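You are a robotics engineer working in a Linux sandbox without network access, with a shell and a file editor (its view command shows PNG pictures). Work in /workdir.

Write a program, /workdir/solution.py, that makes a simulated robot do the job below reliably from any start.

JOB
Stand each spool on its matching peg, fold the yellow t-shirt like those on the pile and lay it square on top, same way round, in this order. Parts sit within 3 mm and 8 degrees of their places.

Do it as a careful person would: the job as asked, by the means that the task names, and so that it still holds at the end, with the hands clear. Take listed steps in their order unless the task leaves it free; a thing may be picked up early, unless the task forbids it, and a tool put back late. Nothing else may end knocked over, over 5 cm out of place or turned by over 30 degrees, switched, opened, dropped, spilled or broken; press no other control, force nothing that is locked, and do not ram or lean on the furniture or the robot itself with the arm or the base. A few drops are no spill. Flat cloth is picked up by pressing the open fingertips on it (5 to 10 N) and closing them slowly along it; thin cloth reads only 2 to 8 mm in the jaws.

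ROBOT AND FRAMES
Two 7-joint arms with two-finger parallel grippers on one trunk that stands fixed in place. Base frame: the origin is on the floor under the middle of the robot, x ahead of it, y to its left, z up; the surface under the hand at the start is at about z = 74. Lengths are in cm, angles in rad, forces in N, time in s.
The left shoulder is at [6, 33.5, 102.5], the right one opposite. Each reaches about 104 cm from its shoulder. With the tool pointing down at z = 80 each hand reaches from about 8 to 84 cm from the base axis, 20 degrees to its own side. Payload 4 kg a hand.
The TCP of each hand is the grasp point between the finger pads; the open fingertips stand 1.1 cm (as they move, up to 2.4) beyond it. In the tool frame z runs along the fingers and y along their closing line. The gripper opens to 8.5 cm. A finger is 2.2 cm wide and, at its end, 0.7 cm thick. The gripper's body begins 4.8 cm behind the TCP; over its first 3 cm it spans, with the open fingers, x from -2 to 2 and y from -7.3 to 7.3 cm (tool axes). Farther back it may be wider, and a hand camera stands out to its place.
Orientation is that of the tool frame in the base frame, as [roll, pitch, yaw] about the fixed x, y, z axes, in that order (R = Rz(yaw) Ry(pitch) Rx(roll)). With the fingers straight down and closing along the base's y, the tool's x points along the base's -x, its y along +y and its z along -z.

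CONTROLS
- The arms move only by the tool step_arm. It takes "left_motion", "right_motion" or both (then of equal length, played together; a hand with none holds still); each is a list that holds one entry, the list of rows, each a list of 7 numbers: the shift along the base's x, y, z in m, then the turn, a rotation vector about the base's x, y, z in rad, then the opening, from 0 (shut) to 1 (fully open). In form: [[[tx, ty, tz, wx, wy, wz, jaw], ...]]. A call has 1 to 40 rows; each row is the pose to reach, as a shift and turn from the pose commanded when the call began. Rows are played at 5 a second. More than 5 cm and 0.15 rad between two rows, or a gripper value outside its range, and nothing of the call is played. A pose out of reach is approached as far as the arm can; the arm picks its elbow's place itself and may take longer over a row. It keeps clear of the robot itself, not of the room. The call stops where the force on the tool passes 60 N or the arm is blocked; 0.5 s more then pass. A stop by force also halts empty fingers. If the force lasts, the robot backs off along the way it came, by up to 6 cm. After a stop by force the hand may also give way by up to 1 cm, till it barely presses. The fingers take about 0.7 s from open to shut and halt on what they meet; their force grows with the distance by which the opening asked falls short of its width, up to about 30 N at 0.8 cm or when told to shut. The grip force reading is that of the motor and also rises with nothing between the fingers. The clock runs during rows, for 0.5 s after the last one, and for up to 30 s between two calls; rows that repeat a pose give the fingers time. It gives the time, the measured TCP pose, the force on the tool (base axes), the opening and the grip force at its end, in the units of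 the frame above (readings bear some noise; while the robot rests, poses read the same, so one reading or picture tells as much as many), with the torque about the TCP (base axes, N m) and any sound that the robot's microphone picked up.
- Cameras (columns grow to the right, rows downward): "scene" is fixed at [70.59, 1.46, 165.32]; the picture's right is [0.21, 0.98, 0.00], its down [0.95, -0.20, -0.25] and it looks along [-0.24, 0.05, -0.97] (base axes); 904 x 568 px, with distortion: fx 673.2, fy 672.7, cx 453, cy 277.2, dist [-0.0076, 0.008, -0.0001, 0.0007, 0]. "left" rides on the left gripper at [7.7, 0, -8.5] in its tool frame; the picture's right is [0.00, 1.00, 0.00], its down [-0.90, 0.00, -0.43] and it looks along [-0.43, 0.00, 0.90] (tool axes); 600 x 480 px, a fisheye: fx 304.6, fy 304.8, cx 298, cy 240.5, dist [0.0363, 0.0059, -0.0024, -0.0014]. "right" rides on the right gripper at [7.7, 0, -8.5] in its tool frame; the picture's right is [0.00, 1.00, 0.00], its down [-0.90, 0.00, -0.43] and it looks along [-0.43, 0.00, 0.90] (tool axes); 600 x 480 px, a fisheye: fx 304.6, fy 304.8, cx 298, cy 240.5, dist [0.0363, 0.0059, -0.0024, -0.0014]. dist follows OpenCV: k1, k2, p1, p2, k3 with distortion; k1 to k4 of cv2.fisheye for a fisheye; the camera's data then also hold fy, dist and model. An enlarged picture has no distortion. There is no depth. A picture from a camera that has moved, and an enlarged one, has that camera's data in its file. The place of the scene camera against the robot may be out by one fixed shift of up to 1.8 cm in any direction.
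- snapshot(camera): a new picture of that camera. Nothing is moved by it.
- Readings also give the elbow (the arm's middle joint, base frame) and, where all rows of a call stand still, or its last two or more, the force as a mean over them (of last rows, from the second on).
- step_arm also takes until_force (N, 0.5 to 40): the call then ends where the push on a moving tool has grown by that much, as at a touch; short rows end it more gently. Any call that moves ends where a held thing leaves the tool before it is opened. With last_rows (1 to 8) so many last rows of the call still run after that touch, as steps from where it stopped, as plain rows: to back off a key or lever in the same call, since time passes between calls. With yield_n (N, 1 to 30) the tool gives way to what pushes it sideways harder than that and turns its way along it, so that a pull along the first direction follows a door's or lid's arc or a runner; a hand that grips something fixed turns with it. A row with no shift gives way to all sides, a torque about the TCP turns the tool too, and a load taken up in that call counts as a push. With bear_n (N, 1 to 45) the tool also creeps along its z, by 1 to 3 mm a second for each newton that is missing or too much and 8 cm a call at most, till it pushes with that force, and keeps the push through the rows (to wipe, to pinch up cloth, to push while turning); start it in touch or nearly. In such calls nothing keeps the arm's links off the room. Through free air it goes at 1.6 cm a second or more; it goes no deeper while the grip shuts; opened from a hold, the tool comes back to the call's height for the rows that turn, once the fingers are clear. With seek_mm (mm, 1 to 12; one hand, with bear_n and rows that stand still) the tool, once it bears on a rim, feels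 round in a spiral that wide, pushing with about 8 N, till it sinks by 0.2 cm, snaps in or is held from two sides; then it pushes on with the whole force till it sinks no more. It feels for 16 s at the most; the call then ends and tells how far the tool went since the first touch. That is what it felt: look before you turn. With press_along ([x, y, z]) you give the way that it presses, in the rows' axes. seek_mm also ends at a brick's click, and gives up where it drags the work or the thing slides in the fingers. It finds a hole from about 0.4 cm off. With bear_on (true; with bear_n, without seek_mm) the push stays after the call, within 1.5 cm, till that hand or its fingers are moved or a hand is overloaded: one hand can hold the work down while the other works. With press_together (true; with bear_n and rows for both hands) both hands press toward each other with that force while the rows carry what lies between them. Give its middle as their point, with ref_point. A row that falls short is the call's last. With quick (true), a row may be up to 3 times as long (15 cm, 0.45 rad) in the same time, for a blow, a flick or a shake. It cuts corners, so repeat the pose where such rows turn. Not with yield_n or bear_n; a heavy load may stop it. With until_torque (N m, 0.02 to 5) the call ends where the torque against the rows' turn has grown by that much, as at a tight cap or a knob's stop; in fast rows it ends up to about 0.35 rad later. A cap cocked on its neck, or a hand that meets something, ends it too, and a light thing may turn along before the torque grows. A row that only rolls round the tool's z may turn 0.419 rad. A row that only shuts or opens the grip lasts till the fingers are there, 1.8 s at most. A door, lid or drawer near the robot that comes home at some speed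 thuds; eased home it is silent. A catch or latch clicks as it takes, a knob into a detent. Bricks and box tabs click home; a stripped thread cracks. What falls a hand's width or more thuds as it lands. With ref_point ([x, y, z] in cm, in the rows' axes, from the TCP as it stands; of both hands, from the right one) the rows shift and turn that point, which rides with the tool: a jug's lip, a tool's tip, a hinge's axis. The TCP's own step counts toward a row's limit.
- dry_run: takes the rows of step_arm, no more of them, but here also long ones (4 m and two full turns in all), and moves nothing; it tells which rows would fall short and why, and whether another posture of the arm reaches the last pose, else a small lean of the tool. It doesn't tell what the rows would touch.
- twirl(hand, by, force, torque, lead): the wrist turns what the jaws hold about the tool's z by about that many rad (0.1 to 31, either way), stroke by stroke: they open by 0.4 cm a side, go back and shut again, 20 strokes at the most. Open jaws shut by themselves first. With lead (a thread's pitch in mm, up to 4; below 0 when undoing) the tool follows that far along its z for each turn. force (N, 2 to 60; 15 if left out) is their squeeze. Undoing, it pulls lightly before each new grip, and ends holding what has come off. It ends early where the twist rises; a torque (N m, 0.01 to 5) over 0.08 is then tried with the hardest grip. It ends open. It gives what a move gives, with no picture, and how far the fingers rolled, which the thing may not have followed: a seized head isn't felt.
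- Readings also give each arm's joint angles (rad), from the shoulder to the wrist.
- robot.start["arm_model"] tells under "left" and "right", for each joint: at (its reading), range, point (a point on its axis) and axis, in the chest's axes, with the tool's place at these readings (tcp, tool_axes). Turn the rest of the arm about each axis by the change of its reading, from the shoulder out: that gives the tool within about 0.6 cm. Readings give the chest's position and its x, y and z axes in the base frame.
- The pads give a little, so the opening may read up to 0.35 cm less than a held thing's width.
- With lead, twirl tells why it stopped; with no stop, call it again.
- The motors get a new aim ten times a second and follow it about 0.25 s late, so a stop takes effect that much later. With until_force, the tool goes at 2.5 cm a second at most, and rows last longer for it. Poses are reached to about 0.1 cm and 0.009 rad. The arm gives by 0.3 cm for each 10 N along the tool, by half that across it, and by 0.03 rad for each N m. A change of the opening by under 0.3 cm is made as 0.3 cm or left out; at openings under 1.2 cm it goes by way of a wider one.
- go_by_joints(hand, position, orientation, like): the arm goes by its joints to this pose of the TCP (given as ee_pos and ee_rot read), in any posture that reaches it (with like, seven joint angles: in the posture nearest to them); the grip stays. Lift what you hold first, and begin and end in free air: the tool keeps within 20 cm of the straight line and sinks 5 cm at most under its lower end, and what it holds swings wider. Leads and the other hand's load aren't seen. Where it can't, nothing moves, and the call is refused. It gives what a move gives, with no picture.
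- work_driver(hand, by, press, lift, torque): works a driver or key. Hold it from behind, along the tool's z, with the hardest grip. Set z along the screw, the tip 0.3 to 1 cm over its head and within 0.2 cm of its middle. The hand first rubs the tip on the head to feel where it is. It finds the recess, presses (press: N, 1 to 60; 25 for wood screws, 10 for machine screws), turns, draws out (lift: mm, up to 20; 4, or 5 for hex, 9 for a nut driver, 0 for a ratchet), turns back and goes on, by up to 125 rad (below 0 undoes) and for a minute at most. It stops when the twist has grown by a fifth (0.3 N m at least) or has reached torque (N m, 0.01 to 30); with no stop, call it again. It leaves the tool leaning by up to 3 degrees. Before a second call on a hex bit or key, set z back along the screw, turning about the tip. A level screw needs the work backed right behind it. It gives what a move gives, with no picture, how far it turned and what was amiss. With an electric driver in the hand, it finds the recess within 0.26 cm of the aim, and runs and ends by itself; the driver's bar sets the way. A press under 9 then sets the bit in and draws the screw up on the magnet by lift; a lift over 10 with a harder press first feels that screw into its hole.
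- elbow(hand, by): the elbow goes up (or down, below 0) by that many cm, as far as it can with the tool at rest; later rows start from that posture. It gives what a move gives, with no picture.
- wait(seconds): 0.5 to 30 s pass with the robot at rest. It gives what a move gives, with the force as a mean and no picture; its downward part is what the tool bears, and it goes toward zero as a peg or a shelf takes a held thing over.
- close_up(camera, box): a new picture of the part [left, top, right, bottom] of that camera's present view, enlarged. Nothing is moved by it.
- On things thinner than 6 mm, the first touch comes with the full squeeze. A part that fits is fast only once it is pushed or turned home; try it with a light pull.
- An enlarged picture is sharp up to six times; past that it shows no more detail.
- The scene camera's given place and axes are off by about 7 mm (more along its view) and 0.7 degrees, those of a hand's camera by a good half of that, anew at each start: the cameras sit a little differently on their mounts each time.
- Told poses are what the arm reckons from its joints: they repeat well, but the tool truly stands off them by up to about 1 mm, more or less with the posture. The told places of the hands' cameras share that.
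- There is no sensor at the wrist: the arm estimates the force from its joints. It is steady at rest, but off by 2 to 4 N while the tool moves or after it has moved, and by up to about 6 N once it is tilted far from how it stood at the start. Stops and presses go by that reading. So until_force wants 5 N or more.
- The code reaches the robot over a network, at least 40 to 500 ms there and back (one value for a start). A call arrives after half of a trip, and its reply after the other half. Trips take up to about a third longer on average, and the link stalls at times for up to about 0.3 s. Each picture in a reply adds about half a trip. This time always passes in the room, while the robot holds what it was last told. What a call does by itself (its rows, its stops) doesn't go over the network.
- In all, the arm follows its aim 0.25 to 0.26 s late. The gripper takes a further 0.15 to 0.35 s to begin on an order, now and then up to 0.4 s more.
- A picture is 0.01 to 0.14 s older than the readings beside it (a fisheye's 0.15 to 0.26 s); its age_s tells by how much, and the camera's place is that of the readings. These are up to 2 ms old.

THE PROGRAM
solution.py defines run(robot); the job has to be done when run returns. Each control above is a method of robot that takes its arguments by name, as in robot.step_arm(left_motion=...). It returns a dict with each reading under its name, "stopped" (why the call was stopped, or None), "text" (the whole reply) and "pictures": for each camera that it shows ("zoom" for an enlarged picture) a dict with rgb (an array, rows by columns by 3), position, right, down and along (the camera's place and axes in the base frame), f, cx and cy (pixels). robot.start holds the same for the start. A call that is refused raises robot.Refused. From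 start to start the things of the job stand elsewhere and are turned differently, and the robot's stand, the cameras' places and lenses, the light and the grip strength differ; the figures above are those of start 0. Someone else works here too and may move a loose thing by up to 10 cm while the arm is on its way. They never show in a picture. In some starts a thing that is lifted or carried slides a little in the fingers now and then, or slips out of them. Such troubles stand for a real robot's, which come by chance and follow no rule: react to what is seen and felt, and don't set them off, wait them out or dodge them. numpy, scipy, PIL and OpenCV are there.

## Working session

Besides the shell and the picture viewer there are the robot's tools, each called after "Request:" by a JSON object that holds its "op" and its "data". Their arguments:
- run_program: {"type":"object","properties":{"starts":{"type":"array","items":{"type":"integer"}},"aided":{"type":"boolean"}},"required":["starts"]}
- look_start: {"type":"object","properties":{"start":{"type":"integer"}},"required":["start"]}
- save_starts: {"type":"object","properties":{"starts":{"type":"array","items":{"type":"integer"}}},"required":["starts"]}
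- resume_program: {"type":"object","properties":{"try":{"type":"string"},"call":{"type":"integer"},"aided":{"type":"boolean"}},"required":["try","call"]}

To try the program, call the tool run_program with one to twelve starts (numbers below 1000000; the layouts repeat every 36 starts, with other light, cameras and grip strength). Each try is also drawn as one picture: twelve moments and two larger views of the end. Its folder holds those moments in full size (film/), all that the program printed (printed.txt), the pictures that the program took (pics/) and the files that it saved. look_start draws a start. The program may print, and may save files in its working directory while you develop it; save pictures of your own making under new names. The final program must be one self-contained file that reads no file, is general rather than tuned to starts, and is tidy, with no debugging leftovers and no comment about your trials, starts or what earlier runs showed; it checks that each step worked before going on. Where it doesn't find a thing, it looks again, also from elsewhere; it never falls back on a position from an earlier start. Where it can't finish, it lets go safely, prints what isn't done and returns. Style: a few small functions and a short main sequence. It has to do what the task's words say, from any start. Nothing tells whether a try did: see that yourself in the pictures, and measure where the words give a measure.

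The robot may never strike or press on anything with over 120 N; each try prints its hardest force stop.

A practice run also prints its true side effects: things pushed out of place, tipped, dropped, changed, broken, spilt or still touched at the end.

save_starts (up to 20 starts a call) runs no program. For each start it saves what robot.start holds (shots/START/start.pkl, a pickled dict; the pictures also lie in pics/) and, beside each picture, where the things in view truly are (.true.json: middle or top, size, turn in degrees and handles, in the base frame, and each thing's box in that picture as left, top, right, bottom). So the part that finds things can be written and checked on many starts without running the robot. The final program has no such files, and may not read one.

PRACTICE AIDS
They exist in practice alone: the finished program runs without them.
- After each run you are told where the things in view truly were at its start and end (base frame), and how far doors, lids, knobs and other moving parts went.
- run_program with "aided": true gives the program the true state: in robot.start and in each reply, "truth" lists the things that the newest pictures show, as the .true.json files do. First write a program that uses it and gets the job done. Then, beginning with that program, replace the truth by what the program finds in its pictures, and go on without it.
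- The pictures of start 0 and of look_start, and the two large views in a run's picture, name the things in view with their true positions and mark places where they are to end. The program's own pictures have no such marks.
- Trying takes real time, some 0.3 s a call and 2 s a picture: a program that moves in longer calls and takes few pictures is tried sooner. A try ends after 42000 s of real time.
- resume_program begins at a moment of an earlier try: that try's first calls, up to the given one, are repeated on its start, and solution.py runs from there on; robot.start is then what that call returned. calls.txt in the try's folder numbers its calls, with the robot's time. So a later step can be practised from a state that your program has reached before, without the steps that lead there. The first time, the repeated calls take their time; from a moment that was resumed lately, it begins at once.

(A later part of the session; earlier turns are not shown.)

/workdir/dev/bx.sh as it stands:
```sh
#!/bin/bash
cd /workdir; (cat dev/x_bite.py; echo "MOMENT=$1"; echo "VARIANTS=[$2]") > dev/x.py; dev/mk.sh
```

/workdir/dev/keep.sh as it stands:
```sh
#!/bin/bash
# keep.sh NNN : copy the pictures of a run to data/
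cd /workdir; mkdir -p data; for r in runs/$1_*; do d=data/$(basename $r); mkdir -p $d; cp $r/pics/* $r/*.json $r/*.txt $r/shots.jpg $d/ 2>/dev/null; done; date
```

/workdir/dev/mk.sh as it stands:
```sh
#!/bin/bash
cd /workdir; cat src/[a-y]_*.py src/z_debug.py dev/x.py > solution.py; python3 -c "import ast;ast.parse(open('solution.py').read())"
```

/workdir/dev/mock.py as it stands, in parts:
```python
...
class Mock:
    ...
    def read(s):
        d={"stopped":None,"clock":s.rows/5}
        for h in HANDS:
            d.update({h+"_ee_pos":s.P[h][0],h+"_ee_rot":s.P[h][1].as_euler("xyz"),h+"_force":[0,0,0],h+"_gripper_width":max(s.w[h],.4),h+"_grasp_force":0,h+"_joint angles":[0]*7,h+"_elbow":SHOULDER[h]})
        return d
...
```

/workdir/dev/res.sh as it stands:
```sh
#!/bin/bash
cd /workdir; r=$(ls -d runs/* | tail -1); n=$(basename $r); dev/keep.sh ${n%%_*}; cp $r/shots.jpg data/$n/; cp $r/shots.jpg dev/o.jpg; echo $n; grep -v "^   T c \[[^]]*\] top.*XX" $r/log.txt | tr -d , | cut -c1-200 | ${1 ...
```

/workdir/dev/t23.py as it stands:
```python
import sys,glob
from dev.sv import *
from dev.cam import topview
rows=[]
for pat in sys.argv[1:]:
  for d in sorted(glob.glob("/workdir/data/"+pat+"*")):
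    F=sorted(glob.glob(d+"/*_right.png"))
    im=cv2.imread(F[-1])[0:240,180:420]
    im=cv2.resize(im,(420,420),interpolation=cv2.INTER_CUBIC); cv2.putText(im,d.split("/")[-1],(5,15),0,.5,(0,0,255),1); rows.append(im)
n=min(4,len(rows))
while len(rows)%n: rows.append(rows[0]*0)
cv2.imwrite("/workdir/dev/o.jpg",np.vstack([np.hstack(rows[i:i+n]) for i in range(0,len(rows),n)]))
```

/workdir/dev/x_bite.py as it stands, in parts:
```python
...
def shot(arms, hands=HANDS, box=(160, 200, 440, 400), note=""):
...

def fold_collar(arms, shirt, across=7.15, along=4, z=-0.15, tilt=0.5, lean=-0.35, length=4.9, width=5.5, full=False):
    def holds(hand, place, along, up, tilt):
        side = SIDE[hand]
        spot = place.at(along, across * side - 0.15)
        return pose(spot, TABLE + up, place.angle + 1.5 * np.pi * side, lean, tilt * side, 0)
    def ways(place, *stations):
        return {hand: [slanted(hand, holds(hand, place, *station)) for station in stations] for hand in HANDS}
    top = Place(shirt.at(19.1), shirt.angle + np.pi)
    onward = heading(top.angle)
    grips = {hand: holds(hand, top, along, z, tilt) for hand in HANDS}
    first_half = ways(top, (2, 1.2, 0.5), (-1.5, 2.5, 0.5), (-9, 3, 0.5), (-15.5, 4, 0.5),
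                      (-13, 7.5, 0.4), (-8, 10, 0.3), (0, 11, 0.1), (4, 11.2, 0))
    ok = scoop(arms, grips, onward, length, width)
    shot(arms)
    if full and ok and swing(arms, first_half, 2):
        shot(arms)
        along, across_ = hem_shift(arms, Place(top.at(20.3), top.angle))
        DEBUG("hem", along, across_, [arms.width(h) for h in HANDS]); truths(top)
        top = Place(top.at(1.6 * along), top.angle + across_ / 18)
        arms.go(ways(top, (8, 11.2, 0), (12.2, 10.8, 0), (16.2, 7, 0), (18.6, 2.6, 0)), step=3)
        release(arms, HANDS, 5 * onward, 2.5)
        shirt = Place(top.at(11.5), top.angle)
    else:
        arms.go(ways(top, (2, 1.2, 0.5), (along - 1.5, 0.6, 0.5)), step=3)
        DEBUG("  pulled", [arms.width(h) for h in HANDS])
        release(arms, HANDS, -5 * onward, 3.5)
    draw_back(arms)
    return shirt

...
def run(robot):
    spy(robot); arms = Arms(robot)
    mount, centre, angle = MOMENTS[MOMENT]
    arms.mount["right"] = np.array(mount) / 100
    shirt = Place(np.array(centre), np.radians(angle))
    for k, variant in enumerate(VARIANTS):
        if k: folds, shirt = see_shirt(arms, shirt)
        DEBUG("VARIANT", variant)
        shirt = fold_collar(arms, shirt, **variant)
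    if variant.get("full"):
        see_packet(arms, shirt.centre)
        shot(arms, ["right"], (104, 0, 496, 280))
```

View /workdir/dev/o.jpg

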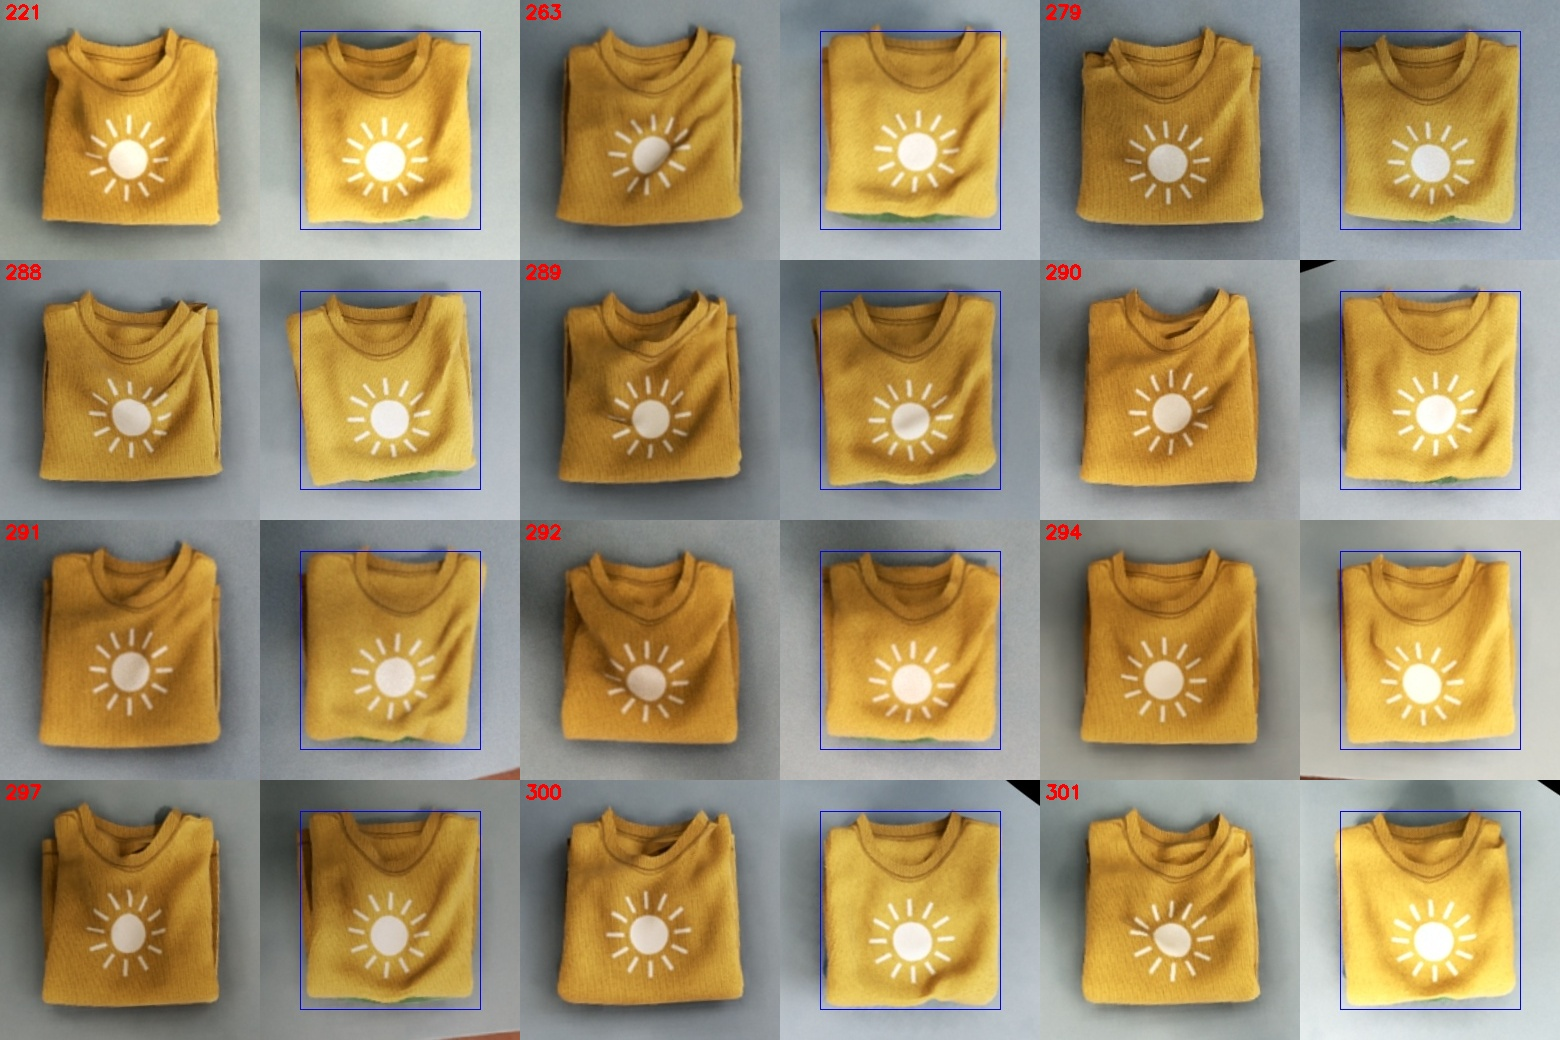

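```bash
cd /workdir && cat > dev/t24.py <<'EOF'
import glob,re,sys,numpy as np
n=lambda l:[float(v) for v in re.findall(r"-?\d+\.?\d*",l)]
for d in sorted(sum([glob.glob(f"/workdir/data/{r}_*") for r in sys.argv[1:]],[])):
    L=open(d+"/log.txt").read().split("\n")
    k=[i for i,l in enumerate(L) if re.match(r"scoop \[[\d.]+\]",l)]
    if not k: continue
    k=k[-1]; s=n(L[k]); F=[n(l) for l in L[:k] if l.startswith("folded")]; pile,pk=F[-2],F[-1]
    a=np.radians(pile[2]); dd=np.array(pk[:2])-pile[:2]; al=dd@[np.cos(a),np.sin(a)]; ac=dd@[-np.sin(a),np.cos(a)]
    fin=[n(l) for l in L if l.startswith("FINAL")][0]
    T=[l for l in L if l.startswith("   T c")][-1]; t=n(T)
    print(d[-12:],"pile %5.1f %5.1f %5.1f"%tuple(pile[:3]),"lean %5.2f tilt %4.2f"%(s[2],s[3]),"stage %4.1f %4.1f %4.1f"%(al-28.1,ac,pk[2]-pile[2]),"print %4.1f"%pk[5],"| ang %4.1f collar %4.1f fold %4.1f"%(fin[2],fin[1]+9.5*np.radians(fin[2]),fin[1]-9.5*np.radians(fin[2])),"top",t[3],"neck",t[4:6])
EOF
dev/py dev/t24.py 052 054 060; ls runs/060_start288/film; python3 -c "
from PIL import Image
im=Image.open('/workdir/runs/060_start288/film.png'); print(im.size)
w,h=im.size; im.crop((0,int(h*0.55),w,h)).convert('RGB').save('/workdir/dev/o.jpg',quality=90)"
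```

```text
052_start216 pile  72.4 -51.3   5.5 lean -0.04 tilt 0.55 stage -0.4  0.3  2.2 print -0.2 | ang  2.7 collar  0.7 fold -0.2 top 81.5 neck [8.3, -0.6]
052_start226 pile  62.2 -56.1 -12.0 lean  0.00 tilt 0.55 stage -0.7  0.8  4.3 print -0.3 | ang  0.6 collar  0.2 fold -0.0 top 81.5 neck [8.4, -0.2]
052_start228 pile  68.4 -58.0  38.5 lean  0.00 tilt 0.55 stage -0.4  1.0  1.5 print -0.7 | ang  2.7 collar  0.6 fold -0.3 top 81.5 neck [8.4, -0.9]
052_start229 pile  70.4 -56.7  36.5 lean  0.00 tilt 0.55 stage -0.5  0.6 -0.5 print -0.1 | ang  0.7 collar  0.4 fold  0.1 top 81.2 neck [8.0, -0.4]
052_start231 pile  66.3 -68.1 -22.9 lean -0.06 tilt 0.61 stage  0.1  0.4  3.4 print -0.1 | ang  4.2 collar  1.3 fold -0.1 top 81.5 neck [8.1, -0.3]
052_start234 pile  71.1 -57.3   5.2 lean -0.07 tilt 0.55 stage -0.2  0.5  1.7 print -0.0 | ang  0.1 collar  0.3 fold  0.2 top 81.2 neck [8.3, -0.7]
052_start235 pile  68.5 -61.2 -22.0 lean  0.00 tilt 0.55 stage -0.9  0.7  4.4 print  0.3 | ang -0.2 collar  0.3 fold  0.3 top 81.8 neck [8.8, -0.3]
052_start239 pile  75.3 -62.9  32.2 lean -0.23 tilt 0.55 stage -0.5  0.4  0.3 print -0.1 | ang  4.9 collar  1.6 fold -0.0 top 81.6 neck [8.5, -0.6]
052_start241 pile  63.4 -66.8 -12.9 lean  0.00 tilt 0.55 stage -0.7  0.7  3.8 print  0.0 | ang  1.9 collar  0.7 fold  0.1 top 81.3 neck [8.5, -0.3]
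052_start246 pile  67.7 -56.9 -22.2 lean  0.00 tilt 0.55 stage -0.7  0.6  3.5 print -0.4 | ang  1.1 collar  0.3 fold -0.0 top 81.6 neck [8.6, -1.2]
052_start249 pile  73.2 -46.7   0.3 lean -0.05 tilt 0.55 stage -0.3  0.6  3.4 print -0.2 | ang  3.2 collar  0.8 fold -0.3 top 81.6 neck [8.6, -0.0]
054_start253 pile  61.7 -50.8   7.5 lean  0.00 tilt 0.55 stage -0.3  0.4  1.5 print -0.1 | ang  2.9 collar  1.0 fold  0.0 top 81.5 neck [8.2, 0.1]
054_start255 pile  59.0 -45.4 -14.1 lean  0.00 tilt 0.55 stage -0.5  0.7  6.0 print -0.4 | ang -1.6 collar -0.5 fold  0.1 top 81.6 neck [8.2, -0.8]
054_start257 pile  68.0 -60.8   4.6 lean  0.00 tilt 0.55 stage -0.2  0.1  1.3 print  0.1 | ang -0.7 collar  0.2 fold  0.5 top 81.6 neck [8.2, -0.5]
054_start258 pile  57.9 -53.7   4.3 lean  0.00 tilt 0.55 stage -0.4  0.4  3.2 print  0.0 | ang  1.2 collar  0.6 fold  0.1 top 81.8 neck [8.2, -1.0]
054_start260 pile  61.2 -55.3 -24.0 lean  0.00 tilt 0.55 stage -0.3  0.8  5.6 print -0.0 | ang  2.0 collar  0.8 fold  0.1 top 81.3 neck [8.2, -0.4]
054_start266 pile  64.9 -56.7  -7.4 lean  0.00 tilt 0.55 stage -0.5  0.8  2.9 print -0.1 | ang -0.4 collar  0.0 fold  0.1 top 81.4 neck [8.4, -0.5]
054_start269 pile  64.0 -61.9   1.9 lean  0.00 tilt 0.55 stage  0.1  0.3  3.0 print -0.4 | ang  2.4 collar  0.6 fold -0.2 top 81.4 neck [8.4, -0.7]
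054_start272 pile  59.8 -53.6  16.1 lean  0.00 tilt 0.55 stage -0.2  0.8  3.6 print -0.4 | ang  0.8 collar  0.4 fold  0.2 top 81.6 neck [8.6, -0.8]
054_start275 pile  75.1 -62.9  31.9 lean -0.25 tilt 0.55 stage -0.5  0.3  1.2 print -0.4 | ang  4.9 collar  1.5 fold -0.2 top 81.5 neck [8.7, -0.1]
054_start283 pile  67.4 -59.4  26.8 lean  0.00 tilt 0.55 stage -0.5  0.8  3.1 print -0.6 | ang  2.2 collar  0.8 fold  0.1 top 81.6 neck [8.7, -1.3]
060_start221 pile  68.0 -60.4   4.4 lean  0.00 tilt 0.55 stage -0.5  0.4  1.6 print  0.2 | ang  2.8 collar  1.1 fold  0.1 top 81.5 neck [8.3, -0.1]
060_start263 pile  67.2 -52.7  13.4 lean  0.00 tilt 0.55 stage -0.5  0.5  2.8 print -0.2 | ang -1.4 collar -0.5 fold -0.0 top 81.7 neck [9.0, -0.8]
060_start279 pile  58.5 -52.5   4.9 lean  0.00 tilt 0.55 stage -0.3  0.3  2.3 print  0.1 | ang  1.4 collar  0.3 fold -0.1 top 81.6 neck [8.6, 0.1]
060_start288 pile  72.6 -51.5   4.8 lean -0.06 tilt 0.55 stage -0.3  0.6  2.5 print -0.2 | ang  6.8 collar  1.8 fold -0.4 top 81.8 neck [8.1, -0.7]
060_start289 pile  61.7 -50.7   7.8 lean  0.00 tilt 0.55 stage -0.4  0.2  2.2 print -0.1 | ang  3.2 collar  0.9 fold -0.2 top 81.7 neck [9.0, -0.6]
060_start290 pile  62.8 -57.3 -24.4 lean  0.00 tilt 0.55 stage -0.3  0.6  4.3 print -0.5 | ang  0.4 collar  0.2 fold  0.1 top 81.5 neck [9.1, -0.6]
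060_start291 pile  59.1 -45.4 -14.7 lean  0.00 tilt 0.55 stage -0.4  0.6  3.9 print -0.4 | ang -2.2 collar -0.2 fold  0.5 top 81.5 neck [9.0, -1.6]
060_start292 pile  60.8 -58.6   9.3 lean  0.00 tilt 0.55 stage -0.3  0.5  1.5 print  0.1 | ang -0.2 collar  0.0 fold  0.1 top 81.7 neck [8.5, -0.1]
060_start294 pile  57.8 -53.7   4.3 lean  0.00 tilt 0.55 stage -0.4  0.4  1.1 print  0.7 | ang  3.2 collar  0.9 fold -0.2 top 81.6 neck [8.3, -0.3]
060_start297 pile  57.7 -45.1  -6.4 lean  0.00 tilt 0.55 stage -0.3  0.4  2.6 print  0.3 | ang -0.2 collar  0.1 fold  0.2 top 81.5 neck [8.7, -0.2]
060_start300 pile  68.5 -57.8  38.5 lean  0.00 tilt 0.55 stage -0.4  0.5 -0.6 print -0.0 | ang  0.2 collar -0.0 fold -0.1 top 81.5 neck [9.1, 0.0]
060_start301 pile  70.1 -57.0  36.5 lean  0.00 tilt 0.55 stage -0.5  0.7  0.4 print -0.5 | ang  4.2 collar  1.2 fold -0.2 top 81.6 neck [8.8, -0.9]
00_0s.png
01_24s.png
02_57s.png
03_74s.png
04_92s.png
05_119s.png
06_141s.png
07_179s.png
08_212s.png
09_258s.png
10_324s.png
11_375s.png
(1280, 1000)
```

View /workdir/dev/o.jpg

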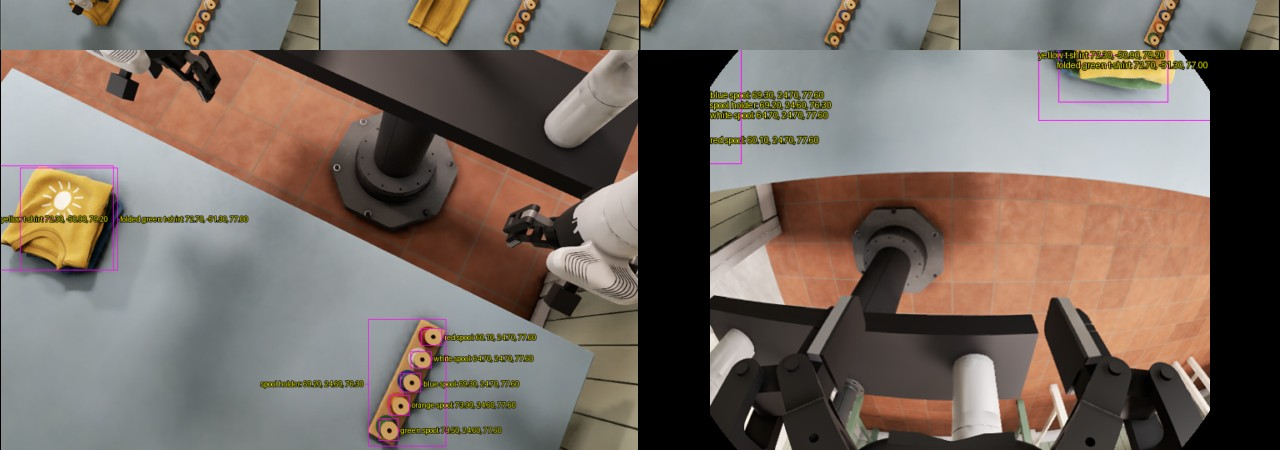

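```bash
cd /workdir && python3 - <<'EOF'
s=open('dev/x_bite.py').read()
s=s.replace("across=7.15, along=4, z=-0.15, tilt=0.5, lean=-0.35, length=4.9, width=5.5, full=False):","across=7.15, along=4.2, z=-0.2, tilt=0.12, lean=-0.25, length=4.7, width=4.7, full=True, end=((8, 11.2, 0), (12.2, 10.8, 0), (16.2, 7, 0), (18.6, 2.6, 0))):")
s=s.replace("def holds(hand, place, along, up, tilt):","def holds(hand, place, along, up, tilt, spread=0):").replace("across * side - 0.15","(across + spread) * side - 0.15")
s=s.replace("ways(top, (8, 11.2, 0), (12.2, 10.8, 0), (16.2, 7, 0), (18.6, 2.6, 0))","ways(top, *end)")
s=s.replace('variant.get("full")','variant.get("full", True)').replace("    shot(arms)\n    if full","    if full").replace("        shot(arms)\n        along","        along").replace('        shot(arms, ["right"], (104, 0, 496, 280))\n','')
open('dev/x_bite.py','w').write(s)
EOF
dev/bx.sh 279 "dict(end=((8, 11.2, 0, 0.2), (12.2, 10.8, 0, 0.4), (16.2, 7, 0, 0.7), (18.8, 2.6, 0, 0.8)))"
```

```text
(no output)
```

Request:
{"op": "resume_program", "data": {"try": "054_start279", "call": 131, "aided": true}}

```text
start 279: the program ran to its end; ended at 309 s after 16 calls; force stops 0; side effects: none; picture: runs/061_start279/film.png
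truly, at the start (base frame, cm): red spool middle [55.5, 6.9, 76.0], turned 129.0 degrees; white spool middle [64.2, 17.6, 76.0], turned -2.0 degrees; blue spool middle [65.3, 6.1, 76.0], turned -34.0 degrees; orange spool middle [54.1, 12.7, 76.0], turned -3.0 degrees; green spool middle [74.2, 12.1, 76.0], turned 73.0 degrees; yellow t-shirt middle [67.5, -15.0, 74.2], its own corners (two of the hem, then the upper outer ends) [[47.0, -30.0, 74.2], [47.0, 0.1, 74.3], [77.6, 8.1, 74.3], [77.6, -38.0, 74.3]], the middle of its top edge [85.5, -15.0, 74.2], 100% lying open; spool holder middle [64.0, 24.5, 76.3], turned 0.0 degrees
truly, at the end (base frame, cm): red spool middle [54.9, 24.6, 77.6], turned 157.0 degrees; white spool middle [59.5, 24.5, 77.6], turned 47.0 degrees; blue spool middle [64.1, 24.5, 77.6], turned -9.0 degrees; orange spool middle [68.6, 24.5, 77.6], turned 36.0 degrees; green spool middle [73.3, 24.4, 77.6], turned 90.0 degrees; yellow t-shirt middle [58.6, -4.9, 75.2], its own corners (two of the hem, then the upper outer ends) [[66.5, -1.5, 75.5], [66.6, -9.2, 75.4], [61.9, -1.6, 75.7], [62.1, -8.2, 74.5]], the middle of its top edge [67.8, -5.5, 74.5], 29% lying open; spool holder middle [64.0, 24.5, 76.3], turned 0.0 degrees
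```

```bash
cd /workdir && dev/res.sh 2>/dev/null; dev/bx.sh 279 "dict(along=3.9, length=4.4, width=4.4, across=7.5, end=((8, 11.2, 0, 0.1), (12.2, 10.8, 0, 0.2), (16.2, 7, 0, 0.4), (18.8, 2.6, 0, 0.4)))"
```

```text
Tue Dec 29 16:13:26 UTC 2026
061_start279
VARIANT {'end': ((8 11.2 0 0.2) (12.2 10.8 0 0.4) (16.2 7 0 0.7) (18.8 2.6 0 0.8))}
scoop [0.32 0.41] [5.5 7.2] [-0.25 -0.25] [0.12 -0.12]
hem -1.2 0.15 [0.27 0.35]
   T c [5.1 -0.0 3.1] top 86.3 neck [2.6 -0.1 11.2] corners [18.8 3.7 1.8] [19.0 -4.0 1.7] [3.6 3.7 6.3] [5.6 -3.2 5.4]
folded [58.85 -4.94] -0.31 misfit 1.53 print [-2.74 0.17] 0.0 extent [-9.25 -9.14] [9.8 8.98]
   T c [-0.2 0.0 1.2] top 77.2 neck [9.0 -0.5 0.5] corners [7.6 3.5 1.5] [7.8 -4.2 1.4] [3.0 3.4 1.7] [3.3 -3.2 0.5]
```

Request:
{"op": "resume_program", "data": {"try": "054_start279", "call": 131, "aided": true}}

```text
start 279: the program ran to its end; ended at 308 s after 16 calls; force stops 0; side effects: none; picture: runs/062_start279/film.png
truly, at the start (base frame, cm): red spool middle [55.5, 6.9, 76.0], turned 129.0 degrees; white spool middle [64.2, 17.6, 76.0], turned -2.0 degrees; blue spool middle [65.3, 6.1, 76.0], turned -34.0 degrees; orange spool middle [54.1, 12.7, 76.0], turned -3.0 degrees; green spool middle [74.2, 12.1, 76.0], turned 73.0 degrees; yellow t-shirt middle [67.5, -15.0, 74.2], its own corners (two of the hem, then the upper outer ends) [[47.0, -30.0, 74.2], [47.0, 0.1, 74.3], [77.6, 8.1, 74.3], [77.6, -38.0, 74.3]], the middle of its top edge [85.5, -15.0, 74.2], 100% lying open; spool holder middle [64.0, 24.5, 76.3], turned 0.0 degrees
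truly, at the end (base frame, cm): red spool middle [54.9, 24.6, 77.6], turned 157.0 degrees; white spool middle [59.5, 24.5, 77.6], turned 47.0 degrees; blue spool middle [64.1, 24.5, 77.6], turned -9.0 degrees; orange spool middle [68.6, 24.5, 77.6], turned 36.0 degrees; green spool middle [73.3, 24.4, 77.6], turned 90.0 degrees; yellow t-shirt middle [58.5, -4.7, 75.2], its own corners (two of the hem, then the upper outer ends) [[66.7, -1.2, 75.6], [66.9, -9.1, 75.5], [61.4, -1.3, 75.8], [61.6, -7.8, 74.6]], the middle of its top edge [67.9, -4.6, 74.9], 29% lying open; spool holder middle [64.0, 24.5, 76.3], turned 0.0 degrees
```

```bash
cd /workdir && dev/res.sh 2>/dev/null; sed -i 's/\[0:240,180:420\]/[20:260,190:430]/' dev/t23.py; dev/py dev/t23.py 058 061 062
```

```text
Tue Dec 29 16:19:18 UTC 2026
062_start279
VARIANT {'along': 3.9 'length': 4.4 'width': 4.4 'across': 7.5 'end': ((8 11.2 0 0.1) (12.2 10.8 0 0.2) (16.2 7 0 0.4) (18.8 2.6 0 0.4))}
scoop [0.27 0.35] [6.1 5.1] [-0.25 -0.25] [0.12 -0.12]
hem -1.1 0.0 [0.27 0.35]
   T c [5.4 0.1 3.0] top 86.1 neck [3.0 0.3 11.3] corners [19.1 3.8 1.8] [19.4 -3.9 1.7] [4.0 3.7 6.1] [5.8 -3.1 4.8]
folded [58.84 -4.77] 0.13 misfit 1.16 print [-2.95 0.21] 0.0 extent [-9.26 -8.86] [10.13 8.98]
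   T c [-0.3 0.1 1.2] top 77.2 neck [9.1 0.1 0.9] corners [7.9 3.6 1.6] [8.1 -4.3 1.5] [2.6 3.5 1.8] [2.8 -3.0 0.6]
```

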